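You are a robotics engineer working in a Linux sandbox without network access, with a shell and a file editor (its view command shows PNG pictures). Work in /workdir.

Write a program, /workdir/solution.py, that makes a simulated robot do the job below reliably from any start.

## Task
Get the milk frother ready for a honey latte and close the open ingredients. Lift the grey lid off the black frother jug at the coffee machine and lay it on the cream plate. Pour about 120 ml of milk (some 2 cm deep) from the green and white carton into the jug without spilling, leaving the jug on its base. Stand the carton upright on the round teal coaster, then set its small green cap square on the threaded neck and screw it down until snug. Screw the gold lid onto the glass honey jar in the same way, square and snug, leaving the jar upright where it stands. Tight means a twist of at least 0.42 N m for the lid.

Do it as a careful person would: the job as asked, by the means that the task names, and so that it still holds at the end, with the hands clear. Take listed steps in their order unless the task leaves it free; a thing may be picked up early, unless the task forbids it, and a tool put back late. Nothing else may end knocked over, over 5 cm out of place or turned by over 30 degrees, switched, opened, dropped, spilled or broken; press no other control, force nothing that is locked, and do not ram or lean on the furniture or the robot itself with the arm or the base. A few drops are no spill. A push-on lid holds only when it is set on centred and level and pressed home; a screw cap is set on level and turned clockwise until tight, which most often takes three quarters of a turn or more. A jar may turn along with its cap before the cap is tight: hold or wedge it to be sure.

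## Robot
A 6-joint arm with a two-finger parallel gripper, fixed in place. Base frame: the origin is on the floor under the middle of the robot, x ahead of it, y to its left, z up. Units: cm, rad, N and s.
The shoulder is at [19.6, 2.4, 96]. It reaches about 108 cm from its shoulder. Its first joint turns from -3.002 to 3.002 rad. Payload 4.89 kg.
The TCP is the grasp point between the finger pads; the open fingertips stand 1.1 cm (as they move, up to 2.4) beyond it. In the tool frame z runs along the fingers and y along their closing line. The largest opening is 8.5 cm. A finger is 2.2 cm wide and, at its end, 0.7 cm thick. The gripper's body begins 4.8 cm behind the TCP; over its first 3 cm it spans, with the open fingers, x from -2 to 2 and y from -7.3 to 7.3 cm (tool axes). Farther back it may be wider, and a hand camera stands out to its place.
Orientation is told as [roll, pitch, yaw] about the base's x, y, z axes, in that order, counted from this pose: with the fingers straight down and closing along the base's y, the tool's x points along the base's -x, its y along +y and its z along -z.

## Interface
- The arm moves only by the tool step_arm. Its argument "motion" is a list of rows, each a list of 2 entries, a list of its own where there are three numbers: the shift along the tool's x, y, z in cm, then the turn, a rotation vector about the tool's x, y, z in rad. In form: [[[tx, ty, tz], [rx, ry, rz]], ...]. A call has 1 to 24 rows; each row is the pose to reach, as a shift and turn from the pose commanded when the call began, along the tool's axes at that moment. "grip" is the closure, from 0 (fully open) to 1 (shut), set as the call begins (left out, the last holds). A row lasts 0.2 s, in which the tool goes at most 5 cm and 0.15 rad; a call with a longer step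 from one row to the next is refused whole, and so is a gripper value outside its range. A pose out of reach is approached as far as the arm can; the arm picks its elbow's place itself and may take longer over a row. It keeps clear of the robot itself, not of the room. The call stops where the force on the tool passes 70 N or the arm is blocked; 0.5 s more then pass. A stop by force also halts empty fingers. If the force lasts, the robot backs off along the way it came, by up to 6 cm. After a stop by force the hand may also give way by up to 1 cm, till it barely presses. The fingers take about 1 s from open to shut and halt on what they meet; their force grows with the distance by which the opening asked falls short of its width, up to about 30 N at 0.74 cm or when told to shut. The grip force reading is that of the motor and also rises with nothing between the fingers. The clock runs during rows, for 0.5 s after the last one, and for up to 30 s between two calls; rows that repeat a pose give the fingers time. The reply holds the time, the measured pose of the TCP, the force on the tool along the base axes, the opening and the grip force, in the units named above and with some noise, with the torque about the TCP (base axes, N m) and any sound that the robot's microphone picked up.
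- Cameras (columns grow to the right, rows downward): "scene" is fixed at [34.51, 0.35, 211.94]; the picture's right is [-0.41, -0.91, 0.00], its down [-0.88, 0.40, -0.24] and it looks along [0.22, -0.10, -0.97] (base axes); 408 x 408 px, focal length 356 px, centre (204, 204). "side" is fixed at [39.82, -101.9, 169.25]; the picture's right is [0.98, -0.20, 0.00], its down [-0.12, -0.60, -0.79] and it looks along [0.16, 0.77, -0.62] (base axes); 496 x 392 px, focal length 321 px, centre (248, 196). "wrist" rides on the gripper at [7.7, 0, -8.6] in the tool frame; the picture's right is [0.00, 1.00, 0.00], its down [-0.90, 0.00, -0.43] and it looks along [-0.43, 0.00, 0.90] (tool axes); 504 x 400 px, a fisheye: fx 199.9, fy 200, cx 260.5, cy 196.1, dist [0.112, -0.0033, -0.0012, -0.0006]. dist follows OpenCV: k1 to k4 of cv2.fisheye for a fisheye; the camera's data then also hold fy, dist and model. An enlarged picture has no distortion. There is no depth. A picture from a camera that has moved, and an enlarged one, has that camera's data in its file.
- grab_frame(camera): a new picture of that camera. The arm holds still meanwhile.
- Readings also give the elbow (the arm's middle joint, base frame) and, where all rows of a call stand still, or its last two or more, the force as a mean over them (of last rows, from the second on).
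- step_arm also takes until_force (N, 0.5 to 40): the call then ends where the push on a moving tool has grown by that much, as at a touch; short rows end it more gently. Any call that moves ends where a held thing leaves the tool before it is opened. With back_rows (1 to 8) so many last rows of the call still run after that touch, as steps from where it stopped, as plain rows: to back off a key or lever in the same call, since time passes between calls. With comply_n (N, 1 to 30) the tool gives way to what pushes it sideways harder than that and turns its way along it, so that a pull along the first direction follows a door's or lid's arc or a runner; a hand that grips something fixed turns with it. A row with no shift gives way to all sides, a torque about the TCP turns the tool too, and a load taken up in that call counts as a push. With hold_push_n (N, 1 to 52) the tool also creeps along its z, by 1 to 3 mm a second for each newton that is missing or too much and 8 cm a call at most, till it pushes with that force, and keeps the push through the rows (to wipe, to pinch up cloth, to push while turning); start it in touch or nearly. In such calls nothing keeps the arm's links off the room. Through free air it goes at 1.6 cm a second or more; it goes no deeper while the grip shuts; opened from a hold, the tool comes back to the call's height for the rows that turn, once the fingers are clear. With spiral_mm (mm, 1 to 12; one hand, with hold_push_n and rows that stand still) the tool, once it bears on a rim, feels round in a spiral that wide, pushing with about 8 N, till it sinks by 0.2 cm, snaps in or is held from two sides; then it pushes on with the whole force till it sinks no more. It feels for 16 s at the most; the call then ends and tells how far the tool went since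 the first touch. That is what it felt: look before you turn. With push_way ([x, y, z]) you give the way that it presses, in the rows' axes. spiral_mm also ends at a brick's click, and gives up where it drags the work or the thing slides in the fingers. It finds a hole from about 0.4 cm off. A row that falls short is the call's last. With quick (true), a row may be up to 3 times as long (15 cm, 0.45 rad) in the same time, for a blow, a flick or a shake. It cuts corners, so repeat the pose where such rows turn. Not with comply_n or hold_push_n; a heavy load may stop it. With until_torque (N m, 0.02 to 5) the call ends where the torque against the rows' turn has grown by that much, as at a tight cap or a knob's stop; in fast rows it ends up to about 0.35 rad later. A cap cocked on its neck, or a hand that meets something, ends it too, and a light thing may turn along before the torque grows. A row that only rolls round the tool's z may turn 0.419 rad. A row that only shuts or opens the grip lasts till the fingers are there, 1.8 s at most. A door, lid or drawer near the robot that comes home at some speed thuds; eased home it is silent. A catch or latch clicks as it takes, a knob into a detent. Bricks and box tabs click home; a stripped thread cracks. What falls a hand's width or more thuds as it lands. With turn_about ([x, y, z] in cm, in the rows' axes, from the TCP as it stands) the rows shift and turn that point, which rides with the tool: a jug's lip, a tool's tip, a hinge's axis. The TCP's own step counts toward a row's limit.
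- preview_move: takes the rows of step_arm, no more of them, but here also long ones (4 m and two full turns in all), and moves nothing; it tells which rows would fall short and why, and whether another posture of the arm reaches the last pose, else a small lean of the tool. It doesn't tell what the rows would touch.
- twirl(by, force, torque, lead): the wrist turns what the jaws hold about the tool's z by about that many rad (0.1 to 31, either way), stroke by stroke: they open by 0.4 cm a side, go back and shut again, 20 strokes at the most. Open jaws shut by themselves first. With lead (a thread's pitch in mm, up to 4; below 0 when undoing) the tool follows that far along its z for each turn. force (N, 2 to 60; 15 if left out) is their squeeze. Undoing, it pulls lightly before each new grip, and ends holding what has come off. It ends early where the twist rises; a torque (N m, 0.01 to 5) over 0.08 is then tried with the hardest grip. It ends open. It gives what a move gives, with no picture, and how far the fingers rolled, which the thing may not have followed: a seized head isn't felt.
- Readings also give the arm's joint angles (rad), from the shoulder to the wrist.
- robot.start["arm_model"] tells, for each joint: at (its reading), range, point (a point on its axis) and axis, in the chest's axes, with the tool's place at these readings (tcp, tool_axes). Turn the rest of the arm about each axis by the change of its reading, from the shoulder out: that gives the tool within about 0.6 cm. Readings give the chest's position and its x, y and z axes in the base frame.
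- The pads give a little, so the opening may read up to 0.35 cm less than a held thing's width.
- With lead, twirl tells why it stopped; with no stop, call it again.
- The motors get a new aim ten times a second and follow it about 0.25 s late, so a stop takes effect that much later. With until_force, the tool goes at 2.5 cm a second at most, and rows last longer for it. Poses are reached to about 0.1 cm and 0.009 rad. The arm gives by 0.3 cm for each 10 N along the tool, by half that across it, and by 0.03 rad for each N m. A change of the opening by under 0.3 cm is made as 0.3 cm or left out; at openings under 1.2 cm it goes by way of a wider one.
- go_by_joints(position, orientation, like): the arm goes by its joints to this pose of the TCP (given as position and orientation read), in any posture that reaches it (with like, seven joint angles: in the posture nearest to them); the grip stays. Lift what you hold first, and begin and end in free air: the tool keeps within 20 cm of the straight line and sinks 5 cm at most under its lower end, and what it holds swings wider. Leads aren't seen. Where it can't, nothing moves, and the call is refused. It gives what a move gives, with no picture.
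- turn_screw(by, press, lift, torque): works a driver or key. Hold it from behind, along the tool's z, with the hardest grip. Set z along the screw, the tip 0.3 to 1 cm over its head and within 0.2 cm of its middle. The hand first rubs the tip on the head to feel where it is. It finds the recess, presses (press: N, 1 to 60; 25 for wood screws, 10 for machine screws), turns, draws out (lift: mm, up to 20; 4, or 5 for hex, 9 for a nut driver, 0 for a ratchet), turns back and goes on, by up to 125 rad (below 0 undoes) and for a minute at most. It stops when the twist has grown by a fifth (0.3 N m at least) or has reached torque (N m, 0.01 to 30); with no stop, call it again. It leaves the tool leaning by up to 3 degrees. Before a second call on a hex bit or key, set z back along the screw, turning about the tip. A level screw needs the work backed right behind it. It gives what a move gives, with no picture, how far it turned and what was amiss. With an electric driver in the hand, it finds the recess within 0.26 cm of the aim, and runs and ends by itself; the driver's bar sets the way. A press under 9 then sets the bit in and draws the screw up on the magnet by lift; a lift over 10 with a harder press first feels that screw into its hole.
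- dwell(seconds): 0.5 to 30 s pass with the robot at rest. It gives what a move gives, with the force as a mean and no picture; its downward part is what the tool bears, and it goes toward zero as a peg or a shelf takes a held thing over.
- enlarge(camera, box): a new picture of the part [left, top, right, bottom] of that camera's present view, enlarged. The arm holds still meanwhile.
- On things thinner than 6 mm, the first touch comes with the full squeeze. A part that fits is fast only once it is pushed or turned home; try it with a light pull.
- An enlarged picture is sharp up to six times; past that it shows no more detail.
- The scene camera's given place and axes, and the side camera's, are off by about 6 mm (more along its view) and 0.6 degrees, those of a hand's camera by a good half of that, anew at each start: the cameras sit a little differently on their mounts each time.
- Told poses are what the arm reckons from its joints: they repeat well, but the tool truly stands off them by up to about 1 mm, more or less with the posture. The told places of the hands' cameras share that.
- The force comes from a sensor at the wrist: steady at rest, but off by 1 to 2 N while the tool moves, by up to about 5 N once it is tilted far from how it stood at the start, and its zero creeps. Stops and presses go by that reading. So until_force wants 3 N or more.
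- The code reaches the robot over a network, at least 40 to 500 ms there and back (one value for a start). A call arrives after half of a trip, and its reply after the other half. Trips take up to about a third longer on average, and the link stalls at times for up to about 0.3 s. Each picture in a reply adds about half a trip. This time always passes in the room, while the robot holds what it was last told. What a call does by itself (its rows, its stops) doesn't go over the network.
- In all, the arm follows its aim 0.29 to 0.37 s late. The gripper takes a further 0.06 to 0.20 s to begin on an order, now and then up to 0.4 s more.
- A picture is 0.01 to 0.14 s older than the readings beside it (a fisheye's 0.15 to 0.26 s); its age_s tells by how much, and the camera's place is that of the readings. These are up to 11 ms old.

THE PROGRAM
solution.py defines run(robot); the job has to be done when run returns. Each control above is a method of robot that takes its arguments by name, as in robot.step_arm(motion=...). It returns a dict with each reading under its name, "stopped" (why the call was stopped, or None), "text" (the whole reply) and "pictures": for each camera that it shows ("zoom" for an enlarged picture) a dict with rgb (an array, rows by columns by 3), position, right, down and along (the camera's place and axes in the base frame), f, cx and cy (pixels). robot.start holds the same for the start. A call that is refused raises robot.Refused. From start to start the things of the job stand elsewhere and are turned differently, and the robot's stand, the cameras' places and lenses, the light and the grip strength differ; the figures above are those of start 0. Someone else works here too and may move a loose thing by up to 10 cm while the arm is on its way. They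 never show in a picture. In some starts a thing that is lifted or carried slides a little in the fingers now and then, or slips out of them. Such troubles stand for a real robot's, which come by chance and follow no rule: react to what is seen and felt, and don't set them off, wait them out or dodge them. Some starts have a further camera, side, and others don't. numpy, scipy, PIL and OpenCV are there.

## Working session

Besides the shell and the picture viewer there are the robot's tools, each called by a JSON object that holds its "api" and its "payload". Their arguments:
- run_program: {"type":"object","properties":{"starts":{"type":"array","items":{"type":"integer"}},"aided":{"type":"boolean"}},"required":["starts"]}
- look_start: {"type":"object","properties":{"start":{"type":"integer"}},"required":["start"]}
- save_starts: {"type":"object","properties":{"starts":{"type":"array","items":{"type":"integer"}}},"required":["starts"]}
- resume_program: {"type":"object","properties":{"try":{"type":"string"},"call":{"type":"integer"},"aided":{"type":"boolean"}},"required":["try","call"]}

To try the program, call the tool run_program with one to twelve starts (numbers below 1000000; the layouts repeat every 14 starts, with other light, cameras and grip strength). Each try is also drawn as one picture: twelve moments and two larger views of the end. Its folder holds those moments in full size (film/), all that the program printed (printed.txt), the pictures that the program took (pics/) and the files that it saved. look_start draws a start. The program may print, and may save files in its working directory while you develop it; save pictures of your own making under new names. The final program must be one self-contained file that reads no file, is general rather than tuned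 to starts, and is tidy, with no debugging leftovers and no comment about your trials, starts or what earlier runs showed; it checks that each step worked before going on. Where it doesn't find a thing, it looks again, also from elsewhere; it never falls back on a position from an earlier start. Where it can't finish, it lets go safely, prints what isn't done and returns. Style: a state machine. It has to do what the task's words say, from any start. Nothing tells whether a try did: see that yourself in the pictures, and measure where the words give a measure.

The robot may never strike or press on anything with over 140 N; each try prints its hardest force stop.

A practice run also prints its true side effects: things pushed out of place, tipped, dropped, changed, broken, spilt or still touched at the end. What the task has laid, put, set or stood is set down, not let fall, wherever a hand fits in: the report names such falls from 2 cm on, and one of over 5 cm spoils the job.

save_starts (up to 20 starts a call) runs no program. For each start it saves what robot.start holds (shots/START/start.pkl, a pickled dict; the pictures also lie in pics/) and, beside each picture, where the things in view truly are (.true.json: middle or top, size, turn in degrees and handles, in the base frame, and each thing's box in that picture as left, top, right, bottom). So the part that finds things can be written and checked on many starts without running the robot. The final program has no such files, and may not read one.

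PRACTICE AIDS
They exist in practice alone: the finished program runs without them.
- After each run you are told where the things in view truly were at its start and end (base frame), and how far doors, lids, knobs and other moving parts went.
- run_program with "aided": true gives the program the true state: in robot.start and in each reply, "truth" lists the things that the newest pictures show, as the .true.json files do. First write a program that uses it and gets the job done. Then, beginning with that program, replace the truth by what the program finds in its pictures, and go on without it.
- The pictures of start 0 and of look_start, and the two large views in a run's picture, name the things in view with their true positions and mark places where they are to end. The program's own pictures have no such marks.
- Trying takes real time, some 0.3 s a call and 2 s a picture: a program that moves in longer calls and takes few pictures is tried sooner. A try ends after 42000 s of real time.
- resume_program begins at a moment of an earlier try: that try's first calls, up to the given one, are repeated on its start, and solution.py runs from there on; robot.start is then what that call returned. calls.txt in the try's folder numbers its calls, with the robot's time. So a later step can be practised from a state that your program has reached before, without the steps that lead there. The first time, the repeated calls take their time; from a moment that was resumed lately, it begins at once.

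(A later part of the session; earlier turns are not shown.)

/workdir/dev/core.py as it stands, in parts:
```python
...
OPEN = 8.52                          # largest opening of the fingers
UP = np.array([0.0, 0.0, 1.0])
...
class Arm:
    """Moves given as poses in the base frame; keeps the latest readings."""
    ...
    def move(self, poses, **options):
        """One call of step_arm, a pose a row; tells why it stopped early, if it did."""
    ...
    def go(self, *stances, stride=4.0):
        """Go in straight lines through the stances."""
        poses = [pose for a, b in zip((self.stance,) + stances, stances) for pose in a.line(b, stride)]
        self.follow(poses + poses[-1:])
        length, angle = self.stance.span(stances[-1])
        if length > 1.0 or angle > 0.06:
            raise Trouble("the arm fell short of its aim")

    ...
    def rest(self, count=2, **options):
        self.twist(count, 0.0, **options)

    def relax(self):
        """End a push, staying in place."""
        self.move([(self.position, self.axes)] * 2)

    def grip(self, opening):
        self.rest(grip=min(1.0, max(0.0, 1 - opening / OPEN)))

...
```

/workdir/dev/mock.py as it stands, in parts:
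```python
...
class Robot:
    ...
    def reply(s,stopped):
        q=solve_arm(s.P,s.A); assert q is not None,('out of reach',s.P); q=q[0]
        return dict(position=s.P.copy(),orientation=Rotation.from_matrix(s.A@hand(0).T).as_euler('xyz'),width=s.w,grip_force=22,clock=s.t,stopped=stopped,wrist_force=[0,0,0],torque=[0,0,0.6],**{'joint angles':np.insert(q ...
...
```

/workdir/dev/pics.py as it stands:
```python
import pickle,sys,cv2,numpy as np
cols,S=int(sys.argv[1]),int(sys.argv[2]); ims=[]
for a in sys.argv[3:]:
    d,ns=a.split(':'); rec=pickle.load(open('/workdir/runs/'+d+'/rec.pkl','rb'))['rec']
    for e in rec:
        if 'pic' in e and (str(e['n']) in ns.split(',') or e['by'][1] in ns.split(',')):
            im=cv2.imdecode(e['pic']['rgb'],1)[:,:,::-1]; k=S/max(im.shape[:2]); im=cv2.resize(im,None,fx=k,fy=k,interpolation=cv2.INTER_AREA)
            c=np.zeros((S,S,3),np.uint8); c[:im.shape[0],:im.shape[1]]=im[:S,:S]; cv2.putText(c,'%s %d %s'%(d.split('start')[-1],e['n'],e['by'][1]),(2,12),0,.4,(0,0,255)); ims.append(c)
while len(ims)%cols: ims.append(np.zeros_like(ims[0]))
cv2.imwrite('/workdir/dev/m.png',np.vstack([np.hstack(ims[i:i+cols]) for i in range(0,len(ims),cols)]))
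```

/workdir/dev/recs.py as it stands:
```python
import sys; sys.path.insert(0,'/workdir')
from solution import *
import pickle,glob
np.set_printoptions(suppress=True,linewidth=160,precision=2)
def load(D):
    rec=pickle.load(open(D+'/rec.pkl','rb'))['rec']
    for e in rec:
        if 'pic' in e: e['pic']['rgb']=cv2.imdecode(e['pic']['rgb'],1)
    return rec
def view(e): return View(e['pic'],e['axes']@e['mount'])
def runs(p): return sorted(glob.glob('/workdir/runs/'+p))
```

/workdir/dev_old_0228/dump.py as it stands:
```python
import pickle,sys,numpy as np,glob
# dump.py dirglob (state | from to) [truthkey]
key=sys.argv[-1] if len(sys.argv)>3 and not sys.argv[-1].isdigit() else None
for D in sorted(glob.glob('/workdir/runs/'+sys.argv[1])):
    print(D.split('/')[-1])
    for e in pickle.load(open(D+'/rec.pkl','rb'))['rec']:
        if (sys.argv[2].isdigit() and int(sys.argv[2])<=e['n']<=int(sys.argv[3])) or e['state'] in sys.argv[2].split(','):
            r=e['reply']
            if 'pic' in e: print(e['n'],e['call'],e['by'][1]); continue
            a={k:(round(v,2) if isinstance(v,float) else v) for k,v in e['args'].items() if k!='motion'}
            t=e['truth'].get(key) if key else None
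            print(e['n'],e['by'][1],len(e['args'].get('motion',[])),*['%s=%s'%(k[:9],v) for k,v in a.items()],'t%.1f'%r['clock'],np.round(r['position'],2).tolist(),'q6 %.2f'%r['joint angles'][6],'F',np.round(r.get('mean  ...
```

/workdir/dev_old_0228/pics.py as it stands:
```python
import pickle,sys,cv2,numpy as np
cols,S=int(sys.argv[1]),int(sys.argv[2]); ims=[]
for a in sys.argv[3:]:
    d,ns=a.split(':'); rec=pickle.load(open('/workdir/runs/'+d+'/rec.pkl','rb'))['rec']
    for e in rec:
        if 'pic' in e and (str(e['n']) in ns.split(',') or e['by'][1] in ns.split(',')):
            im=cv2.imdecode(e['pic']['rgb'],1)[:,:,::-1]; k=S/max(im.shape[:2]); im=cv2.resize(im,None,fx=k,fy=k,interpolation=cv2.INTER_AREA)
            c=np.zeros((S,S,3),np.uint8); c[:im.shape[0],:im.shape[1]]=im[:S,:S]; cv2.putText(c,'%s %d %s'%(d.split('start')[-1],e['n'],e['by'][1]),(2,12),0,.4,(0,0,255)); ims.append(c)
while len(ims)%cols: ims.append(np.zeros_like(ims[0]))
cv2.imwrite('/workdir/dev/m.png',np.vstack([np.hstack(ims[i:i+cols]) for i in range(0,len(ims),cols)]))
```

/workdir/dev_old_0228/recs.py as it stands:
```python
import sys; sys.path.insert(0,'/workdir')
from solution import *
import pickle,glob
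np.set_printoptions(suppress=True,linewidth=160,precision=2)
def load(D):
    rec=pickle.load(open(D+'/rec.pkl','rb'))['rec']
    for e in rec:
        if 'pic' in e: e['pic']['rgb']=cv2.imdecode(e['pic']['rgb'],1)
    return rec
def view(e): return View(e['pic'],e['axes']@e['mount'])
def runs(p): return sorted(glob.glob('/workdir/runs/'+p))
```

```bash
cd /workdir && python dev/dump.py '020_start4[2-7]' take_carton 'milk carton' | grep "grip=\|start" | cut -c1-120 | head -50; cat > dev/t25.py <<'E'
import pickle,glob,sys,numpy as np
from scipy.spatial.transform import Rotation as R
np.set_printoptions(precision=2,suppress=True)
for D in sorted(glob.glob('/workdir/runs/'+sys.argv[1])):
    print(D.split('/')[-1]); last=None
    for e in pickle.load(open(D+'/rec.pkl','rb'))['rec']:
        h=e['snap'].get('held'); k={'gold lid':'gold','cap':'cap'}.get(h)
        if k and k in e['truth'] and 'position' in e['reply'] and (e['by'][1] in('shift','feel','twist') or e['by'][2]=='travel' or e['by'][1]=='travel'):
            r=e['reply']; A=R.from_euler('xyz',r['orientation']).as_matrix()@np.diag([-1,1,-1]); d=np.array(e['truth'][k]['centre'])-r['position']
            v=e['truth']['preserve jar' if k=='gold' else 'milk carton']
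            print(' ',e['n'],k,e['by'][1:3],'q%.2f'%r['joint angles'][6],'base',d,'tool',A.T@d,'to vessel',(np.array(e['truth'][k]['centre'])-v['centre'])[:2],v['yaw'])
E
python dev/t25.py '020_start4[34]'
```

```text
020_start42
39 grip 2 grip=0.0 t70.2 | 78.60 -36.94 102.81 q-1.07 F -0.5 -0.0 -0.6 T-0.06 w8.50 g0    | 56.1 -22.1 103.1 y87 t0
55 grip 2 grip=0.28 t95.9 | 55.53 -22.10 103.50 q-0.60 F -4.1 0.5 -0.2 T0.13 w6.65 g19    | 56.1 -22.1 103.2 y87 t0
56 grip 2 grip=0.0 t97.5 | 55.62 -22.16 103.49 q-0.60 F -3.1 -0.6 -0.7 T0.07 w8.50 g0    | 56.1 -22.1 103.1 y87 t0
57 grip 2 grip=0.29 t99.9 | 55.59 -22.13 103.52 q-0.60 F -1.6 0.7 -0.1 T0.12 w6.65 g20    | 56.1 -22.2 103.2 y86 t0
58 grip 2 grip=0.0 t101.5 | 55.59 -22.14 103.43 q-0.60 F -2.3 -0.9 -0.5 T0.13 w8.50 g0    | 56.1 -22.1 103.1 y86 t0
59 grip 2 grip=0.3 t104.4 | 55.55 -22.13 103.47 q-0.60 F -2.3 0.0 -0.2 T0.11 w6.61 g25    | 56.1 -22.1 103.2 y86 t0
60 grip 2 grip=0.0 t106.0 | 55.55 -22.13 103.47 q-0.60 F -2.8 -0.7 -0.4 T0.12 w8.50 g0    | 56.1 -22.1 103.1 y86 t0
61 grip 2 grip=0.29 t108.2 | 55.53 -22.11 103.52 q-0.60 F -4.0 0.2 -0.3 T0.09 w6.65 g20    | 56.2 -22.1 103.2 y86 t0
020_start43
39 grip 2 grip=0.0 t80.5 | 83.34 -34.18 102.83 q-0.37 F 1.0 0.3 0.7 T0.02 w8.52 g0    | 51.4 -15.5 103.1 y113 t0
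55 grip 2 grip=0.29 t110.3 | 50.84 -15.73 103.54 q-1.56 F -0.2 -1.0 1.5 T0.17 w6.65 g18    | 51.4 -15.5 103.1 y113 t0
56 grip 2 grip=0.0 t112.2 | 50.84 -15.73 103.54 q-1.56 F -0.3 -0.6 1.2 T0.18 w8.52 g0    | 51.4 -15.5 103.1 y113 t0
57 grip 2 grip=0.31 t114.7 | 50.81 -15.75 103.56 q-1.56 F -0.6 -0.4 3.3 T0.13 w6.65 g24    | 51.4 -15.5 103.2 y113 t0
020_start44
40 grip 2 grip=0.0 t66.2 | 66.78 -45.62 102.73 q-0.87 F -0.5 -0.5 0.5 T0.02 w8.49 g0    | 57.6 -25.4 103.1 y-173 t0
56 grip 2 grip=0.3 t88.2 | 56.89 -25.49 103.48 q-0.91 F -2.5 -0.9 1.5 T-0.06 w6.63 g17    | 57.6 -25.4 103.1 y-173 t0
57 grip 2 grip=0.0 t89.6 | 56.89 -25.49 103.48 q-0.91 F -2.3 -0.8 1.4 T0.04 w8.53 g0    | 57.6 -25.4 103.1 y-173 t0
58 grip 2 grip=0.32 t91.9 | 56.90 -25.49 103.51 q-0.91 F -3.5 -1.1 1.6 T0.02 w6.60 g23    | 57.6 -25.4 103.2 y-173 t0
020_start45
39 grip 2 grip=0.0 t67.0 | 76.03 -27.43 102.75 q-0.18 F -1.3 -0.1 0.7 T0.05 w8.53 g0    | 43.2 -9.0 103.1 y-120 t0
56 grip 2 grip=0.28 t93.3 | 42.97 -9.54 103.51 q-2.60 F -0.8 2.4 1.0 T-0.14 w6.64 g18    | 43.2 -9.0 103.2 y-120 t0
57 grip 2 grip=0.0 t94.8 | 42.97 -9.54 103.51 q-2.60 F -0.3 2.1 0.6 T-0.14 w8.53 g0    | 43.2 -9.0 103.1 y-120 t0
58 grip 2 grip=0.3 t97.1 | 42.97 -9.57 103.54 q-2.60 F -1.2 1.0 2.7 T-0.12 w6.64 g20    | 43.2 -9.0 103.2 y-121 t0
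59 grip 2 grip=0.0 t99.0 | 42.97 -9.58 103.54 q-2.60 F -0.4 2.1 0.7 T-0.17 w8.53 g0    | 43.2 -9.0 103.1 y-120 t0
60 grip 2 grip=0.31 t101.4 | 42.96 -9.62 103.55 q-2.60 F -0.4 1.9 1.0 T-0.11 w6.61 g24    | 43.2 -9.0 103.2 y-120 t0
020_start46
39 grip 2 grip=0.0 t67.5 | 85.43 -38.77 102.98 q-0.15 F -0.1 0.5 2.1 T-0.11 w8.52 g0    | 73.5 -9.4 103.1 y-4 t0
55 grip 2 grip=0.3 t92.1 | 73.01 -9.40 103.53 q-0.18 F 0.4 -0.2 3.3 T-0.13 w6.56 g20    | 73.5 -9.4 103.2 y-4 t0
56 grip 2 grip=0.0 t93.6 | 73.13 -9.37 103.54 q-0.18 F 0.4 0.3 3.1 T-0.18 w8.52 g0    | 73.5 -9.4 103.1 y-4 t0
57 grip 2 grip=0.31 t95.8 | 73.04 -9.40 103.58 q-0.18 F 0.3 -0.2 4.5 T-0.21 w6.48 g24    | 73.5 -9.4 103.2 y-4 t0
020_start47
40 grip 2 grip=0.0 t76.6 | 77.90 -42.30 103.18 q-0.83 F 1.5 -0.9 -0.2 T0.05 w8.53 g0    | 65.5 -21.8 103.1 y-19 t0
56 grip 2 grip=0.27 t103.9 | 64.90 -21.62 103.55 q-0.18 F -0.2 -2.0 0.3 T0.15 w6.45 g16    | 65.6 -21.8 103.2 y-19 t0
57 grip 2 grip=0.0 t105.6 | 64.90 -21.62 103.54 q-0.18 F 0.8 -2.2 -0.1 T0.15 w8.53 g0    | 65.5 -21.8 103.1 y-19 t0
58 grip 2 grip=0.29 t108.0 | 64.86 -21.61 103.58 q-0.18 F -0.4 -2.2 1.9 T0.20 w6.37 g17    | 65.5 -21.8 103.2 y-19 t0
59 grip 2 grip=0.0 t109.6 | 64.95 -21.61 103.46 q-0.18 F 0.7 -2.7 0.7 T0.23 w8.53 g0    | 65.5 -21.8 103.1 y-19 t0
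60 grip 2 grip=0.31 t111.9 | 64.90 -21.62 103.50 q-0.18 F 1.0 -2.9 0.3 T0.30 w6.29 g21    | 65.5 -21.8 103.1 y-19 t0
61 grip 2 grip=0.0 t113.7 | 64.90 -21.63 103.49 q-0.18 F 1.3 -2.7 0.0 T0.24 w8.53 g0    | 65.5 -21.8 103.1 y-19 t0
64 grip 2 grip=0.0 t118.9 | 58.18 -19.38 107.10 q-0.22 F 1.7 -2.5 0.1 T0.18 w8.53 g0    | 65.5 -21.8 103.1 y-19 t0
80 grip 2 grip=0.27 t145.8 | 64.86 -21.62 103.50 q-0.21 F 0.1 -3.0 0.1 T0.18 w6.37 g13    | 65.6 -21.8 103.2 y-18 t0
81 grip 2 grip=0.0 t147.7 | 64.87 -21.62 103.50 q-0.21 F 0.7 -2.7 -0.1 T0.23 w8.53 g0    | 65.5 -21.8 103.1 y-18 t0
82 grip 2 grip=0.3 t150.2 | 64.83 -21.63 103.54 q-0.21 F 1.2 -4.0 1.6 T0.14 w6.29 g22    | 65.6 -21.8 103.2 y-17 t0
83 grip 2 grip=0.0 t151.9 | 64.94 -21.64 103.45 q-0.20 F 1.5 -2.8 -0.1 T0.21 w8.53 g0    | 65.6 -21.8 103.1 y-17 t0
86 grip 2 grip=0.0 t157.2 | 58.07 -19.69 107.02 q-0.26 F 1.4 -2.6 -0.4 T0.21 w8.53 g0    | 65.6 -21.8 103.1 y-17 t0
102 grip 2 grip=0.27 t184.1 | 64.92 -21.74 103.54 q-0.23 F 1.5 -3.0 1.0 T0.13 w6.40 g13    | 65.6 -21.8 103.1 y-17 t0
103 grip 2 grip=0.0 t185.8 | 64.91 -21.74 103.48 q-0.23 F 1.5 -2.8 0.1 T0.22 w8.48 g0    | 65.6 -21.8 103.1 y-17 t0
104 grip 2 grip=0.3 t188.4 | 64.90 -21.73 103.51 q-0.23 F 1.4 -3.4 -0.1 T0.25 w6.29 g21    | 65.6 -21.8 103.2 y-16 t0
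105 grip 2 grip=0.0 t190.1 | 64.90 -21.73 103.51 q-0.23 F 1.2 -3.0 -0.7 T0.26 w8.53 g0    | 65.6 -21.8 103.1 y-16 t0
108 grip 2 grip=0.0 t195.5 | 58.05 -19.94 107.14 q-0.29 F 1.9 -2.5 -0.4 T0.19 w8.53 g0    | 65.6 -21.8 103.1 y-16 t0
020_start43
  102 cap ['shift', 'take_top'] q-2.64 base [ 0.03 -0.02 -2.06] tool [ 0.03 -0.03  2.06] to vessel [ 6.7 13.9] 40.0
  103 cap ['go', 'travel'] q-1.20 base [-0.03  0.03 -1.99] tool [0.03 0.04 1.99] to vessel [-1.1 11.1] 40.0
  104 cap ['go', 'travel'] q1.17 base [ 0.01  0.07 -2.06] tool [ 0.06 -0.04  2.06] to vessel [-2.6 -0.2] 40.0
  105 cap ['go', 'travel'] q1.46 base [ 0.    0.07 -2.  ] tool [ 0.03 -0.06  2.  ] to vessel [-2.8 -1.5] 40.0
  108 cap ['go', 'travel'] q-0.95 base [-0.03  0.04 -2.05] tool [0.03 0.04 2.05] to vessel [1.6 1. ] 40.0
  109 cap ['go', 'travel'] q-1.57 base [-0.06 -0.06 -2.03] tool [ 0.08 -0.01  2.03] to vessel [2.7 1.6] 40.0
  111 cap ['go', 'travel'] q-2.85 base [-0.01  0.   -2.04] tool [0.01 0.02 2.04] to vessel [-0.1  0.1] 40.0
  114 cap ['feel', 'set_on'] q-2.85 base [-0.03  0.01 -2.06] tool [-0.01  0.03  2.06] to vessel [-0.1  0. ] 40.0
  115 cap ['twist', 'set_on'] q-2.85 base [-0.03 -0.04 -2.04] tool [0.03 0.04 2.04] to vessel [-0.1  0. ] 40.0
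  117 cap ['twist', 'turn_down'] q-2.85 base [-0.03 -0.06 -2.04] tool [0.05 0.05 2.04] to vessel [-0.1  0. ] 40.0
  118 cap ['twist', 'turn_down'] q-0.46 base [-0.01  0.02 -2.08] tool [0.03 0.01 2.08] to vessel [0. 0.] 39.0
  119 cap ['twist', 'turn_down'] q1.54 base [ 0.02  0.02 -2.03] tool [ 0.02 -0.03  2.03] to vessel [0. 0.] 42.0
  120 cap ['twist', 'tighten'] q1.53 base [ 0.03  0.01 -2.01] tool [ 0.03 -0.03  2.01] to vessel [0. 0.] 43.0
  121 cap ['twist', 'tighten'] q1.62 base [ 0.01  0.01 -1.99] tool [ 0.01 -0.04  1.99] to vessel [0. 0.] 42.0
  122 cap ['twist', 'tighten'] q1.72 base [ 0.04  0.   -1.96] tool [ 0.02 -0.01  1.96] to vessel [0. 0.] 41.0
  135 gold ['shift', 'take_top'] q2.52 base [-0.15 -0.02 -1.49] tool [-0.15 -0.02  1.49] to vessel [-22.2  13.4] -123.0
  136 gold ['go', 'travel'] q1.45 base [-0.04 -0.09 -1.55] tool [-0.1   0.    1.55] to vessel [-2.2 -6.9] -123.0
  139 gold ['go', 'travel'] q-0.88 base [ 0.1   0.06 -1.49] tool [-0.12  0.01  1.49] to vessel [1.7 3.4] -123.0
  140 gold ['go', 'travel'] q-1.48 base [ 0.01  0.17 -1.5 ] tool [-0.16  0.06  1.5 ] to vessel [2.6 6.2] -123.0
  142 gold ['go', 'travel'] q-2.85 base [-0.1   0.04 -1.51] tool [-0.11  0.03  1.51] to vessel [-0.1  0. ] -123.0
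  145 gold ['feel', 'set_on'] q-2.85 base [-0.14  0.08 -1.53] tool [-0.16  0.03  1.53] to vessel [0. 0.] -123.0
  146 gold ['twist', 'set_on'] q-2.85 base [-0.13  0.1  -1.53] tool [-0.17  0.01  1.53] to vessel [0. 0.] -123.0
  148 gold ['twist', 'turn_down'] q-2.85 base [-0.12  0.1  -1.52] tool [-0.16  0.    1.52] to vessel [0. 0.] -123.0
  149 gold ['twist', 'turn_down'] q-0.46 base [ 0.08  0.06 -1.49] tool [-0.08  0.05  1.49] to vessel [0. 0.] -125.0
  150 gold ['twist', 'turn_down'] q1.73 base [-0.01 -0.08 -1.53] tool [-0.07  0.02  1.53] to vessel [0. 0.] -137.0
  151 gold ['twist', 'tighten'] q1.72 base [-0.03 -0.05 -1.53] tool [-0.06 -0.01  1.53] to vessel [0. 0.] -137.0
  152 gold ['twist', 'tighten'] q1.81 base [-0.04 -0.04 -1.53] tool [-0.06 -0.02  1.53] to vessel [0. 0.] -142.0
  153 gold ['twist', 'tighten'] q1.91 base [-0.08 -0.04 -1.5 ] tool [-0.09 -0.05  1.5 ] to vessel [0. 0.] -148.0
020_start44
  104 cap ['shift', 'take_top'] q-2.13 base [ 0.07  0.09 -2.13] tool [-0.11 -0.03  2.13] to vessel [ 4.2 25.8] 122.0
  105 cap ['go', 'travel'] q0.18 base [ 0.03 -0.11 -2.12] tool [-0.11  0.01  2.12] to vessel [-6.2 18.3] 122.0
  106 cap ['go', 'travel'] q1.49 base [-0.1  -0.01 -2.06] tool [-0.1  -0.03  2.06] to vessel [-3.1 -1.2] 122.0
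  109 cap ['go', 'travel'] q-0.93 base [ 0.11 -0.02 -2.14] tool [-0.11  0.    2.14] to vessel [1.9 0.7] 122.0
  110 cap ['go', 'travel'] q-1.54 base [ 0.12  0.02 -2.08] tool [-0.11 -0.02  2.08] to vessel [3.1 1.2] 122.0
  112 cap ['go', 'travel'] q-2.85 base [ 0.01  0.04 -2.06] tool [-0.04 -0.02  2.06] to vessel [0. 0.] 122.0
  115 cap ['feel', 'set_on'] q-2.85 base [ 0.01  0.12 -2.11] tool [-0.11 -0.02  2.11] to vessel [0. 0.] 122.0
  116 cap ['twist', 'set_on'] q-2.85 base [ 0.02  0.1  -2.11] tool [-0.1  -0.03  2.11] to vessel [0. 0.] 122.0
  118 cap ['twist', 'turn_down'] q-2.85 base [ 0.03  0.09 -2.11] tool [-0.09 -0.03  2.11] to vessel [0. 0.] 122.0
  119 cap ['twist', 'turn_down'] q-0.45 base [ 0.07 -0.03 -2.16] tool [-0.06  0.03  2.16] to vessel [0. 0.] 122.0
  120 cap ['twist', 'turn_down'] q1.71 base [-0.1   0.   -2.12] tool [-0.09 -0.02  2.12] to vessel [0. 0.] 115.0
  121 cap ['twist', 'tighten'] q1.71 base [-0.1  -0.02 -2.11] tool [-0.1  -0.01  2.11] to vessel [0. 0.] 115.0
  122 cap ['twist', 'tighten'] q1.80 base [-0.05 -0.02 -2.11] tool [-0.05  0.    2.11] to vessel [0. 0.] 114.0
  123 cap ['twist', 'tighten'] q1.89 base [-0.09 -0.04 -2.1 ] tool [-0.09  0.03  2.1 ] to vessel [0. 0.] 111.0
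  136 gold ['shift', 'take_top'] q2.76 base [-0.12  0.03 -1.48] tool [-0.11 -0.03  1.48] to vessel [-38.8   3.4] -148.0
  137 gold ['go', 'travel'] q1.48 base [ 0.05 -0.12 -1.45] tool [-0.11  0.07  1.45] to vessel [-2.1 -6.3] -148.0
  140 gold ['go', 'travel'] q-0.88 base [ 0.08  0.04 -1.49] tool [-0.08 -0.02  1.49] to vessel [0.7 3.8] -148.0
  141 gold ['go', 'travel'] q-1.49 base [ 0.08  0.08 -1.5 ] tool [-0.1  -0.06  1.5 ] to vessel [1.5 6.4] -148.0
  143 gold ['go', 'travel'] q-2.85 base [-0.1   0.   -1.51] tool [-0.08  0.05  1.51] to vessel [-0.1 -0.1] -148.0
  146 gold ['feel', 'set_on'] q-2.85 base [-0.11  0.06 -1.43] tool [-0.12  0.01  1.43] to vessel [0. 0.] -148.0
  147 gold ['twist', 'set_on'] q-2.85 base [-0.11  0.06 -1.43] tool [-0.12  0.    1.43] to vessel [0. 0.] -148.0
  149 gold ['twist', 'turn_down'] q-2.85 base [-0.11  0.06 -1.42] tool [-0.12  0.    1.42] to vessel [0. 0.] -148.0
  150 gold ['twist', 'turn_down'] q-0.46 base [ 0.09  0.06 -1.34] tool [-0.1   0.03  1.34] to vessel [0. 0.] -152.0
  151 gold ['twist', 'turn_down'] q1.78 base [-0.03 -0.1  -1.37] tool [-0.1   0.01  1.37] to vessel [0. 0.] -162.0
  152 gold ['twist', 'tighten'] q1.77 base [-0.02 -0.11 -1.36] tool [-0.11  0.02  1.36] to vessel [0. 0.] -162.0
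  153 gold ['twist', 'tighten'] q1.87 base [-0.01 -0.15 -1.34] tool [-0.14  0.05  1.34] to vessel [0. 0.] -167.0
  154 gold ['twist', 'tighten'] q1.97 base [-0.09 -0.15 -1.32] tool [-0.17  0.    1.32] to vessel [0. 0.] -173.0
```

```bash
cd /workdir && cat > dev/t26.py <<'E'
import pickle,glob,sys,numpy as np,math
from scipy.spatial.transform import Rotation as R
for D in sorted(glob.glob('/workdir/runs/'+sys.argv[1])):
    try: rec=pickle.load(open(D+'/rec.pkl','rb'))['rec']
    except Exception as e: continue
    out=[]; S=0; rel=None
    for e in rec:
        r=e.get('reply',{}); g=e.get('args',{}).get('grip')
        if g is None: continue
        if g==1 and not S: S=r['grip_force']
        if e['state']=='take_carton' and g>0.05 and 'milk carton' in e['truth']:
            A=R.from_euler('xyz',r['orientation']).as_matrix()@np.diag([-1,1,-1]); az=math.degrees(math.atan2(-A[0,1],A[1,1])); t=e['truth']['milk carton']
            rel=(t['yaw']-az+45)%360-45; size=t['size']
            out.append('%.2f>%.2f/%.0f'%(8.52*(1-g),r['width'],r['grip_force']))
    if out: print(D.split('/')[-1],'S%.0f rel%.0f'%(S,rel),size,' '.join(out[:6]))
E
python dev/t26.py '0[12]*'
```

```text
013_start0 S29 rel90 [6.9, 6.9, 23.3] 0.00>6.43/26
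013_start11 S30 rel180 [6.9, 6.9, 23.3] 0.00>6.47/26
013_start3 S44 rel181 [6.9, 6.9, 23.3] 0.00>6.09/36
013_start4 S43 rel0 [6.9, 6.9, 23.3] 0.00>5.83/36
015_start28 S37 rel90 [6.9, 6.9, 23.3] 6.30>6.64/20
015_start29 S21 rel90 [6.9, 6.9, 23.3] 6.30>6.68/12
015_start30 S43 rel179 [6.9, 6.9, 23.3] 6.30>6.64/15
015_start31 S26 rel180 [6.9, 6.9, 23.3] 6.30>6.64/13
015_start32 S43 rel0 [6.9, 6.9, 23.3] 6.30>6.60/22
015_start33 S21 rel-0 [6.9, 6.9, 23.3] 6.30>6.68/10
015_start34 S26 rel-1 [6.9, 6.9, 23.3] 6.30>6.68/16
015_start35 S24 rel270 [6.9, 6.9, 23.3] 6.30>6.68/13
015_start36 S35 rel0 [6.9, 6.9, 23.3] 6.30>6.65/18
015_start37 S21 rel270 [6.9, 6.9, 23.3] 6.30>6.72/10
019_start38 S44 rel90 [6.9, 6.9, 23.3] 6.36>6.63/18
019_start39 S43 rel180 [6.9, 6.9, 23.3] 6.36>6.69/14 6.27>6.63/17
019_start40 S26 rel0 [6.9, 6.9, 23.3] 6.15>6.70/16
019_start41 S37 rel181 [6.9, 6.9, 23.3] 6.30>6.62/20
020_start42 S33 rel89 [6.9, 6.9, 23.3] 6.11>6.65/19 6.03>6.65/20 5.95>6.61/25 6.06>6.65/20
020_start43 S30 rel90 [6.9, 6.9, 23.3] 6.06>6.65/18 5.92>6.65/24
020_start44 S27 rel179 [6.9, 6.9, 23.3] 6.00>6.63/17 5.82>6.60/23
020_start45 S32 rel181 [6.9, 6.9, 23.3] 6.10>6.64/18 5.97>6.64/20 5.91>6.61/24
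020_start46 S27 rel1 [6.9, 6.9, 23.3] 6.00>6.56/20 5.91>6.48/24
020_start47 S41 rel-1 [6.9, 6.9, 23.3] 6.20>6.45/16 6.05>6.37/17 5.92>6.29/21 6.20>6.37/13 5.97>6.29/22 6.20>6.40/13
```

```bash
cd /workdir && python - <<'E'
import pickle,glob
for D in sorted(glob.glob('/workdir/runs/0[12][0359]*')):
    try: rec=pickle.load(open(D+'/rec.pkl','rb'))['rec']
    except Exception: continue
    o=['%.2f/%.0f'%(e['reply']['width'],e['reply']['grip_force']) for e in rec if e.get('args',{}).get('grip')==1]
    h=['%.2f/%.0f'%(e['reply']['width'],e['reply']['grip_force']) for e in rec if e.get('state') in('pour','stand_carton') and 'width' in e['reply']]
    print(D.split('/')[-1],*o[:5],'| carton',*h[::3][:7])
E
python dev/pics.py 3 500 020_start47:54 020_start46:take_hold 020_start42:take_hold
```

```text
013_start0 2.57/29 6.43/26 2.71/30 | carton 6.41/26 6.43/26 6.41/26 6.41/25 8.47/0
013_start11 2.57/30 6.47/26 2.73/30 6.04/29 | carton 6.44/26 6.47/26 6.44/26 6.44/26 8.50/0
013_start3 2.56/44 6.09/36 2.73/44 6.01/43 | carton 5.88/36 5.88/37 5.88/36 5.88/36 8.53/0
013_start4 2.57/43 5.83/36 | carton
015_start28 2.55/37 2.68/37 6.05/37 | carton 6.64/19 6.64/19 6.64/20 8.51/0
015_start29 2.56/21 2.69/21 | carton 6.68/12 6.68/12 8.53/0
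015_start30 2.56/43 2.68/43 6.05/42 | carton 6.64/15 6.64/16 6.64/16
015_start31 2.55/26 2.73/26 6.03/26 | carton 6.64/14 6.64/13 8.53/0
015_start32 2.57/43 2.69/43 6.07/42 | carton 6.60/22 6.60/21 6.60/22
015_start33 2.57/21 2.72/20 6.09/21 | carton 6.68/9 6.68/10 6.68/9
015_start34 2.55/26 | carton 6.63/16 6.63/15
015_start35 2.56/24 2.68/24 | carton 6.64/12 6.64/13 8.52/0
015_start36 2.55/35 | carton 6.65/18
015_start37 2.56/21 2.68/20 | carton 6.64/10 6.64/10 8.52/0
019_start38 2.57/44 2.73/44 | carton 6.59/18 6.59/18 6.59/18 8.46/0
019_start39 2.55/43 2.67/43 6.03/42 | carton 6.63/14 6.60/14
019_start40 2.56/26 2.74/27 | carton 6.62/16 6.62/16 6.62/16 8.53/0
019_start41 2.55/37 | carton
020_start42 2.55/33 2.73/33 6.12/32 | carton 6.65/19 6.65/19 6.65/19 8.50/0
020_start43 2.57/30 2.69/29 6.12/30 | carton 6.60/23 6.60/23 6.60/23 8.48/0
020_start44 2.57/27 2.73/27 6.04/26 | carton 6.60/23 6.60/24 6.60/24 8.49/0
020_start45 2.55/32 2.73/32 6.03/31 | carton 6.61/24 6.61/24 6.61/24 8.53/0
020_start46 2.57/27 2.72/27 2.69/26 6.12/27 6.12/27 | carton 6.48/17 6.48/17 6.48/17 8.52/0
020_start47 2.57/41 | carton
```

View /workdir/runs/020_start47/film.png

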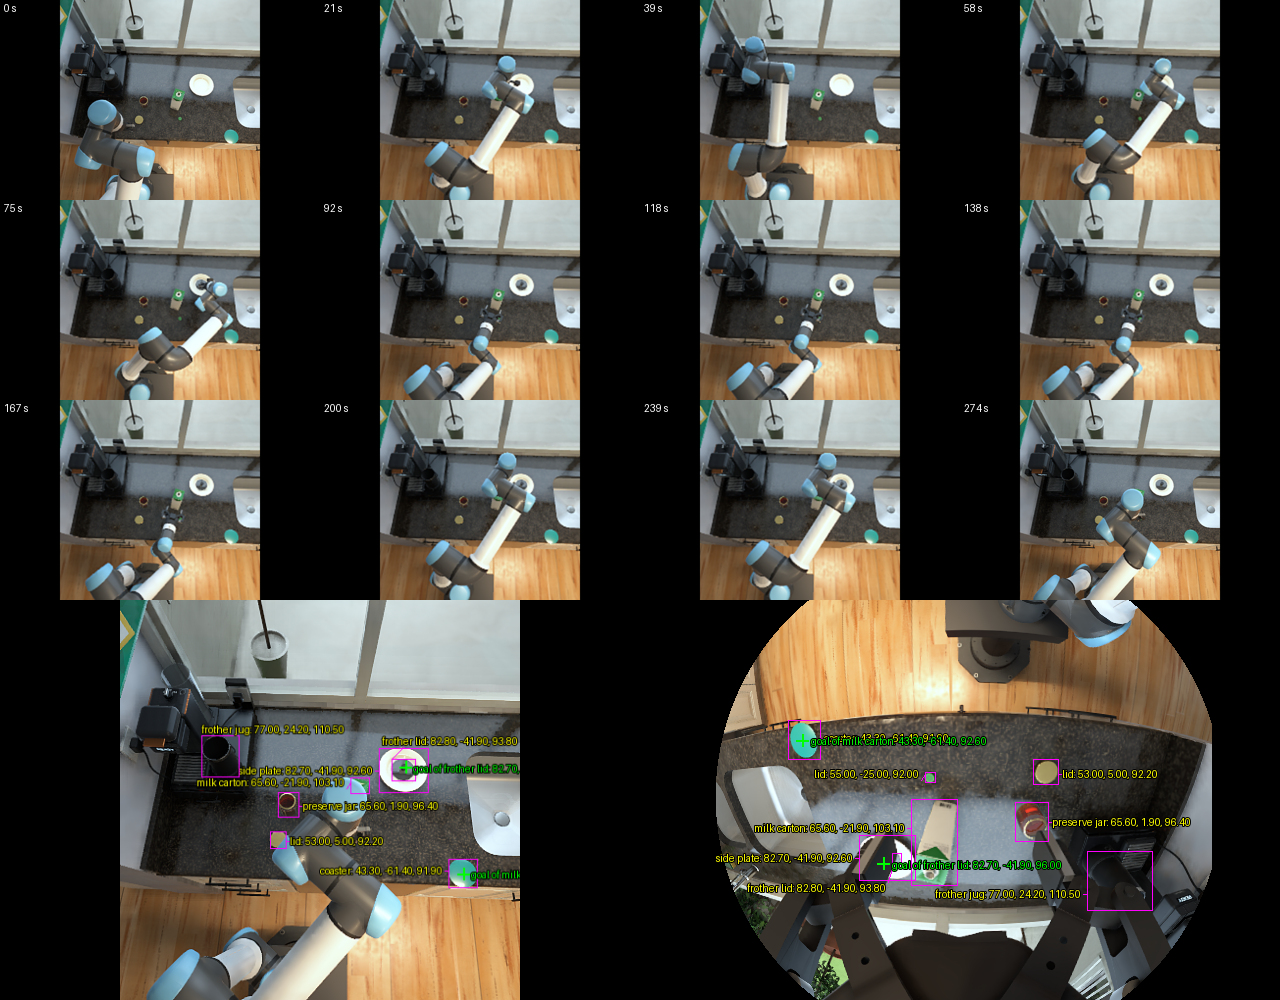

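```bash
cd /workdir && cp solution.py /tmp/sol_dbg.py && cat dev/core.py > solution.py && cat >> solution.py <<'E'
def run(robot):
    arm=Arm(robot); home=arm.stance
    for asked in (6.45,6.3,6.2,6.05,5.9,6.2):
        arm.grip(asked); a='asked %.2f w %.2f g %.0f'%(asked,arm.opening,arm.squeeze)
        arm.rest(5); a+=' > w %.2f g %.0f'%(arm.opening,arm.squeeze); f0=arm.reply['mean force'][2]; z=arm.position[2]
        P,A=arm.aim; fs=[]
        for k in range(4):
            arm.move([(P-UP*(0.4*k+0.1*(i+1)),A) for i in range(4)]); fs.append('%.1f'%(arm.reply['wrist_force'][2]-f0))
        print(a,'slip',*fs,'w %.2f g %.0f'%(arm.opening,arm.squeeze))
        arm.relax(); arm.grip(OPEN); arm.go(home,stride=1)
E
```

```text
(no output)
```

{"api": "resume_program", "payload": {"try": "020_start47", "call": 55}}

```text
start 47: the program ran to its end; ended at 205 s after 54 calls; force stops 0; side effects: none; picture: runs/021_start47/film.png
truly, at the start (base frame, cm): frother lid middle [77.0, 24.2, 118.0], turned 0.0 degrees; side plate middle [82.7, -41.9, 92.6], turned -126.0 degrees; milk carton middle [65.5, -21.8, 103.1], turned -19.0 degrees; frother jug middle [77.0, 24.2, 110.5], turned 0.0 degrees; coaster middle [43.3, -61.4, 91.9], turned -6.0 degrees; preserve jar middle [65.6, 1.9, 96.4], turned 131.0 degrees
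truly, at the end (base frame, cm): frother lid middle [82.8, -41.9, 93.8], turned -28.0 degrees; side plate middle [82.7, -41.9, 92.6], turned -126.0 degrees; milk carton middle [65.5, -21.7, 103.1], turned -19.0 degrees; frother jug middle [77.0, 24.2, 110.5], turned 0.0 degrees; coaster middle [43.3, -61.4, 91.9], turned -6.0 degrees; preserve jar middle [65.6, 1.9, 96.4], turned 131.0 degrees; lid middle [55.0, -25.0, 92.0], turned 0.0 degrees; lid middle [53.0, 5.0, 92.2], turned 0.0 degrees; wash program dial middle [38.7, -17.0, 82.7], turned to -90.0 degrees (shut -90.0, open 45.0)
truly, parts that move: coffee machine lid turns from 0 (shut) to 80 (open) degrees: -0 at the start, -0 to -0 on the way, -0 at the end; brew button slides from 0 (shut) to 2 (open) mm: -0 at the start, -0 to -0 on the way, -0 at the end; cup size dial turns from -50 (shut) to 50 (open) degrees: -0 at the start, -0 to -0 on the way, -0 at the end; pod drawer slides from 0 (shut) to 240 (open) mm: 0.1 at the start, 0.1 to 0.1 on the way, 0.1 at the end; wash program dial turns from -90 (shut) to 45 (open) degrees: -90 at the start, -90 to -90 on the way, -90 at the end
asked 6.45 w 6.64 g 14 > w 6.64 g 14 slip 8.8 14.6 13.9 16.2 w 6.64 g 16
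asked 6.30 w 6.56 g 21 > w 6.56 g 21 slip 9.4 18.7 19.0 14.9 w 6.59 g 21
asked 6.20 w 6.51 g 20 > w 6.51 g 20 slip 8.6 15.5 11.9 15.9 w 6.51 g 21
asked 6.05 w 6.37 g 17 > w 6.37 g 17 slip 9.1 16.9 17.1 17.1 w 6.37 g 20
asked 5.90 w 6.24 g 22 > w 6.24 g 22 slip 9.5 21.8 24.4 18.0 w 6.29 g 24
asked 6.20 w 6.32 g 10 > w 6.32 g 11 slip 9.3 13.0 12.1 12.3 w 6.37 g 12
```

{"api": "resume_program", "payload": {"try": "020_start42", "call": 54}}

```text
start 42: the program ran to its end; ended at 189 s after 54 calls; force stops 0; side effects: none; picture: runs/022_start42/film.png
truly, at the start (base frame, cm): frother lid middle [72.0, 19.2, 118.0], turned 0.0 degrees; side plate middle [82.9, -35.3, 92.6], turned 76.0 degrees; milk carton middle [56.1, -22.1, 103.1], turned 87.0 degrees; frother jug middle [72.0, 19.2, 110.5], turned 0.0 degrees; coaster middle [44.7, -56.6, 91.9], turned 118.0 degrees; preserve jar middle [80.0, -14.9, 96.4], turned -137.0 degrees
truly, at the end (base frame, cm): frother lid middle [82.9, -35.3, 93.8], turned -9.0 degrees; side plate middle [82.9, -35.3, 92.6], turned 76.0 degrees; milk carton middle [56.1, -22.0, 103.1], turned 87.0 degrees; frother jug middle [72.0, 19.2, 110.5], turned 0.0 degrees; coaster middle [44.7, -56.6, 91.9], turned 118.0 degrees; preserve jar middle [80.0, -14.9, 96.4], turned -137.0 degrees; lid middle [50.0, -30.0, 92.0], turned 0.0 degrees; lid middle [48.0, 0.0, 92.2], turned 0.0 degrees; wash program dial middle [33.7, -22.0, 82.7], turned to -90.0 degrees (shut -90.0, open 45.0); coffee pod middle [67.3, 17.9, 94.2], turned -99.0 degrees; frother button middle [66.9, 19.2, 101.8], slid to -0.0 (shut 0.0, open 0.2); milk frother base middle [72.0, 19.2, 102.0], turned -90.0 degrees
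truly, parts that move: coffee machine lid turns from 0 (shut) to 80 (open) degrees: -0 at the start, -0 to -0 on the way, -0 at the end; cup size dial turns from -50 (shut) to 50 (open) degrees: -0 at the start, -0 to -0 on the way, -0 at the end; wash program dial turns from -90 (shut) to 45 (open) degrees: -90 at the start, -90 to -90 on the way, -90 at the end; pod drawer slides from 0 (shut) to 240 (open) mm: 0.1 at the start, 0.1 to 0.1 on the way, 0.1 at the end; frother button slides from 0 (shut) to 2 (open) mm: -0 at the start, -0 to -0 on the way, -0 at the end
asked 6.45 w 6.72 g 10 > w 6.72 g 9 slip 8.2 7.6 8.0 8.5 w 6.75 g 9
asked 6.30 w 6.68 g 15 > w 6.68 g 15 slip 7.5 9.5 9.8 10.1 w 6.72 g 17
asked 6.20 w 6.68 g 18 > w 6.68 g 18 slip 11.6 16.5 16.1 15.0 w 6.68 g 18
asked 6.05 w 6.65 g 20 > w 6.65 g 20 slip 11.8 16.9 17.7 16.9 w 6.68 g 20
asked 5.90 w 6.61 g 25 > w 6.61 g 26 slip 10.6 15.3 17.6 17.1 w 6.65 g 26
asked 6.20 w 6.68 g 18 > w 6.68 g 18 slip 7.3 13.2 13.5 14.0 w 6.68 g 19
```

```bash
cd /workdir && cat dev/t20.py; python dev/t20.py '020_start4[2-6]'; python dev/t20.py '019*'; python dev/t20.py '015*' 2>&1 | head -40
```

```text
from recs import *
for D in runs(sys.argv[1]):
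    rec=pickle.load(open(D+'/rec.pkl','rb'))['rec']; line=''; last=None
    for e,f in zip(rec,rec[1:]):
        h=f['snap']['hold']
        if not h or h['name']!='carton' or e['snap']['held']!='carton': continue
        r=e['reply']; t=e['truth']['milk carton']
        if 'position' in r: P=np.array(r['position']); A=Rotation.from_euler('xyz',r['orientation']).as_matrix()@hand(0); g=r['grip_force']
        G=Stance(*h['grasp']); c=G.position+G.pose[1]@A.T@(np.array(t['centre'])-P); d=c-(h['origin']-11.65*UP)
        cur=(round(-d[2],1),round(h['drop'],1),round(h['lean'],2),t['tilt'])
        if last is None or abs(cur[0]-last[0])>0.25 or cur[1:3]!=last[1:3] or abs(cur[3]-last[3])>1 or 'pic' in e:
            line+='\n   %d %s/%s true drop %.1f fwd %.1f tilt %d | est %.1f %.2f g%.0f'%(e['n'],e['state'][:6],e['by'][1][:6],-d[2],d@heading(G.azimuth),t['tilt'],h['drop'],h['lean'],g); last=cur
    print(D[-2:],line)
42 
   63 take_c/shift true drop -0.1 fwd -0.0 tilt 0 | est 0.0 0.00 g19
   72 pour/repeat true drop -0.1 fwd -0.0 tilt 0 | est 0.0 0.00 g19
   74 pour/repeat true drop 0.0 fwd -0.1 tilt 0 | est 0.0 0.00 g19
   75 pour/pour true drop -0.1 fwd -0.1 tilt 49 | est 0.0 0.00 g20
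   76 pour/repeat true drop -0.1 fwd -0.1 tilt 49 | est 0.0 0.00 g20
   77 pour/pour true drop -0.0 fwd -0.0 tilt 51 | est 0.0 0.00 g20
   78 pour/pour true drop 0.0 fwd -0.0 tilt 1 | est 0.0 0.00 g19
   79 stand_/repeat true drop 0.0 fwd -0.1 tilt 0 | est 0.0 0.00 g19
   82 stand_/spot true drop -0.1 fwd -0.0 tilt 0 | est 0.0 0.00 g19
   83 stand_/measur true drop -0.1 fwd -0.0 tilt 0 | est 0.0 0.00 g19
   85 stand_/repeat true drop 0.0 fwd -0.0 tilt 0 | est 0.0 0.00 g19
43 
   59 take_c/shift true drop 0.0 fwd -0.0 tilt 0 | est 0.0 0.00 g23
   68 pour/repeat true drop 0.1 fwd -0.0 tilt 0 | est 0.0 0.00 g23
   70 pour/repeat true drop -0.0 fwd -0.1 tilt 0 | est 0.0 0.00 g23
   71 pour/pour true drop -0.0 fwd -0.0 tilt 50 | est 0.0 0.00 g24
   72 pour/repeat true drop -0.0 fwd -0.0 tilt 50 | est 0.0 0.00 g24
   73 pour/pour true drop -0.0 fwd -0.1 tilt 52 | est 0.0 0.00 g24
   74 pour/pour true drop 0.1 fwd -0.0 tilt 0 | est 0.0 0.00 g23
   75 stand_/repeat true drop 0.1 fwd -0.0 tilt 0 | est 0.0 0.00 g23
   77 stand_/spot true drop -0.0 fwd -0.0 tilt 0 | est 0.0 0.00 g23
   78 stand_/measur true drop -0.0 fwd -0.0 tilt 0 | est 0.0 0.00 g23
   80 stand_/repeat true drop -0.0 fwd -0.0 tilt 0 | est 0.0 0.00 g22
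44 
   60 take_c/shift true drop 0.0 fwd 0.1 tilt 0 | est 0.0 0.00 g23
   69 pour/repeat true drop -0.0 fwd 0.1 tilt 0 | est 0.0 0.00 g24
   71 pour/repeat true drop -0.0 fwd 0.1 tilt 0 | est 0.0 0.00 g23
   72 pour/pour true drop -0.0 fwd 0.0 tilt 49 | est 0.0 0.00 g24
   73 pour/repeat true drop -0.0 fwd 0.0 tilt 49 | est 0.0 0.00 g24
   74 pour/pour true drop -0.0 fwd 0.1 tilt 51 | est 0.0 0.00 g24
   75 pour/pour true drop -0.0 fwd 0.1 tilt 1 | est 0.0 0.00 g24
   76 stand_/repeat true drop -0.0 fwd 0.1 tilt 1 | est 0.0 0.00 g24
   78 stand_/spot true drop -0.0 fwd 0.0 tilt 0 | est 0.0 0.00 g23
   79 stand_/measur true drop -0.0 fwd 0.1 tilt 0 | est 0.0 0.00 g23
   81 stand_/repeat true drop 0.0 fwd 0.1 tilt 0 | est -0.1 0.00 g23
45 
   62 take_c/shift true drop 0.0 fwd -0.0 tilt 0 | est 0.0 0.00 g24
   71 pour/repeat true drop -0.0 fwd -0.0 tilt 0 | est 0.0 0.00 g24
   73 pour/repeat true drop 0.0 fwd -0.1 tilt 0 | est 0.0 0.00 g24
   74 pour/pour true drop 0.0 fwd -0.1 tilt 50 | est 0.0 0.00 g25
   75 pour/repeat true drop 0.0 fwd -0.1 tilt 50 | est 0.0 0.00 g25
   76 pour/pour true drop 0.1 fwd -0.1 tilt 52 | est 0.0 0.00 g25
   77 pour/pour true drop 0.1 fwd -0.1 tilt 0 | est 0.0 0.00 g24
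   78 stand_/repeat true drop 0.1 fwd -0.1 tilt 0 | est 0.0 0.00 g24
   81 stand_/spot true drop 0.1 fwd -0.1 tilt 0 | est 0.0 0.00 g25
   82 stand_/measur true drop 0.1 fwd -0.1 tilt 0 | est 0.0 0.00 g25
   84 stand_/repeat true drop -0.0 fwd -0.1 tilt 0 | est 0.0 -0.01 g24
46 
   59 take_c/shift true drop 0.5 fwd -0.2 tilt 3 | est 0.0 0.00 g17
   68 pour/repeat true drop 0.4 fwd -0.1 tilt 3 | est 0.4 -0.03 g17
   70 pour/repeat true drop 0.5 fwd -0.1 tilt 2 | est 0.4 -0.03 g17
   71 pour/pour true drop 0.4 fwd -0.2 tilt 50 | est 0.4 -0.03 g17
   72 pour/repeat true drop 0.5 fwd -0.1 tilt 50 | est 0.4 -0.03 g17
   73 pour/pour true drop 0.4 fwd -0.2 tilt 52 | est 0.4 -0.03 g18
   74 pour/pour true drop 0.5 fwd -0.1 tilt 1 | est 0.4 -0.03 g17
   75 stand_/repeat true drop 0.5 fwd -0.2 tilt 1 | est 0.4 -0.03 g17
   77 stand_/spot true drop 0.5 fwd -0.2 tilt 2 | est 0.4 -0.03 g17
   78 stand_/measur true drop 0.5 fwd -0.2 tilt 2 | est 0.4 -0.03 g17
   80 stand_/repeat true drop 0.5 fwd -0.2 tilt 1 | est 0.5 -0.03 g17
38 
   59 take_c/shift true drop -0.1 fwd 0.1 tilt 0 | est 0.0 0.00 g17
   69 pour/repeat true drop -0.0 fwd 0.0 tilt 0 | est -0.0 0.00 g17
   71 pour/repeat true drop 0.0 fwd 0.1 tilt 0 | est -0.0 0.00 g18
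   72 pour/pour true drop -0.1 fwd 0.1 tilt 49 | est -0.0 0.00 g18
   73 pour/repeat true drop -0.1 fwd 0.1 tilt 49 | est -0.0 0.00 g18
   74 pour/pour true drop -0.1 fwd 0.1 tilt 52 | est -0.0 0.00 g18
   75 pour/pour true drop 0.0 fwd 0.2 tilt 0 | est -0.0 0.00 g18
   76 stand_/repeat true drop 0.0 fwd 0.2 tilt 0 | est -0.0 0.00 g18
   78 stand_/spot true drop -0.0 fwd 0.1 tilt 0 | est -0.0 0.00 g17
   79 stand_/measur true drop -0.0 fwd 0.2 tilt 0 | est -0.0 0.00 g17
   81 stand_/repeat true drop 0.0 fwd 0.1 tilt 0 | est -0.0 0.00 g17
39 
   62 take_c/shift true drop 3.6 fwd 0.0 tilt 1 | est 0.0 0.00 g14
   72 pour/repeat true drop 3.5 fwd 0.0 tilt 1 | est 3.6 -0.02 g14
   73 stand_/repeat true drop 3.5 fwd 0.0 tilt 1 | est 3.6 -0.02 g14
   75 stand_/spot true drop 3.6 fwd 0.1 tilt 1 | est 3.6 -0.02 g14
   76 stand_/measur true drop 3.6 fwd 0.1 tilt 1 | est 3.6 -0.02 g14
   77 stand_/go true drop 4.0 fwd -0.0 tilt 1 | est 3.6 -0.02 g14
   78 stand_/repeat true drop 4.0 fwd 0.1 tilt 1 | est 4.1 -0.05 g14
40 
   59 take_c/shift true drop 0.0 fwd 0.0 tilt 0 | est 0.0 0.00 g15
   69 pour/repeat true drop -0.0 fwd 0.1 tilt 0 | est -0.0 0.00 g16
   71 pour/repeat true drop 0.0 fwd -0.0 tilt 1 | est 0.1 -0.02 g16
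   72 pour/pour true drop 0.1 fwd 0.0 tilt 50 | est 0.1 -0.02 g16
   73 pour/repeat true drop 0.1 fwd 0.0 tilt 50 | est 0.3 -0.05 g16
   74 pour/pour true drop 0.1 fwd -0.0 tilt 52 | est 0.3 -0.05 g16
   75 pour/pour true drop 0.0 fwd -0.1 tilt 3 | est 0.3 -0.05 g16
   76 stand_/repeat true drop 0.0 fwd -0.1 tilt 3 | est 0.3 -0.06 g16
   78 stand_/spot true drop 0.0 fwd 0.0 tilt 3 | est 0.3 -0.06 g15
   79 stand_/measur true drop 0.0 fwd 0.0 tilt 3 | est 0.3 -0.06 g15
   81 stand_/repeat true drop -0.0 fwd 0.0 tilt 4 | est 0.3 -0.06 g16
41 
   60 take_c/shift true drop -0.0 fwd -0.1 tilt 0 | est 0.0 0.00 g20
   70 pour/repeat true drop -0.0 fwd -0.1 tilt 1 | est -0.0 0.00 g20
   73 pour/repeat true drop 0.0 fwd -0.1 tilt 1 | est -0.0 0.00 g21
   76 pour/repeat true drop -0.0 fwd -0.1 tilt 1 | est -0.0 0.00 g20
   78 recove/shift true drop 1.7 fwd -0.4 tilt 9 | est -0.0 0.00 g30
   79 pour/repeat true drop 1.7 fwd -0.4 tilt 9 | est 0.9 -0.24 g30
   80 stand_/repeat true drop 1.9 fwd -0.4 tilt 4 | est 0.9 -0.22 g30
   82 recove/shift true drop 2.8 fwd -0.2 tilt 5 | est 0.9 -0.22 g20
   83 stand_/repeat true drop 2.8 fwd -0.2 tilt 4 | est 3.3 -0.13 g20
   85 stand_/repeat true drop 3.0 fwd -0.2 tilt 3 | est 2.9 -0.05 g15
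   87 stand_/repeat true drop 3.0 fwd -0.2 tilt 3 | est 2.9 -0.05 g15
   89 stand_/repeat true drop 3.0 fwd -0.2 tilt 3 | est 2.9 -0.05 g15
   91 give_u/go true drop 2.9 fwd -0.1 tilt 1 | est 2.9 -0.05 g16
Traceback (most recent call last):
  File "/workdir/dev/t20.py", line 5, in <module>
    h=f['snap']['hold']
      ~~~~~~~~~^^^^^^^^
KeyError: 'hold'
```

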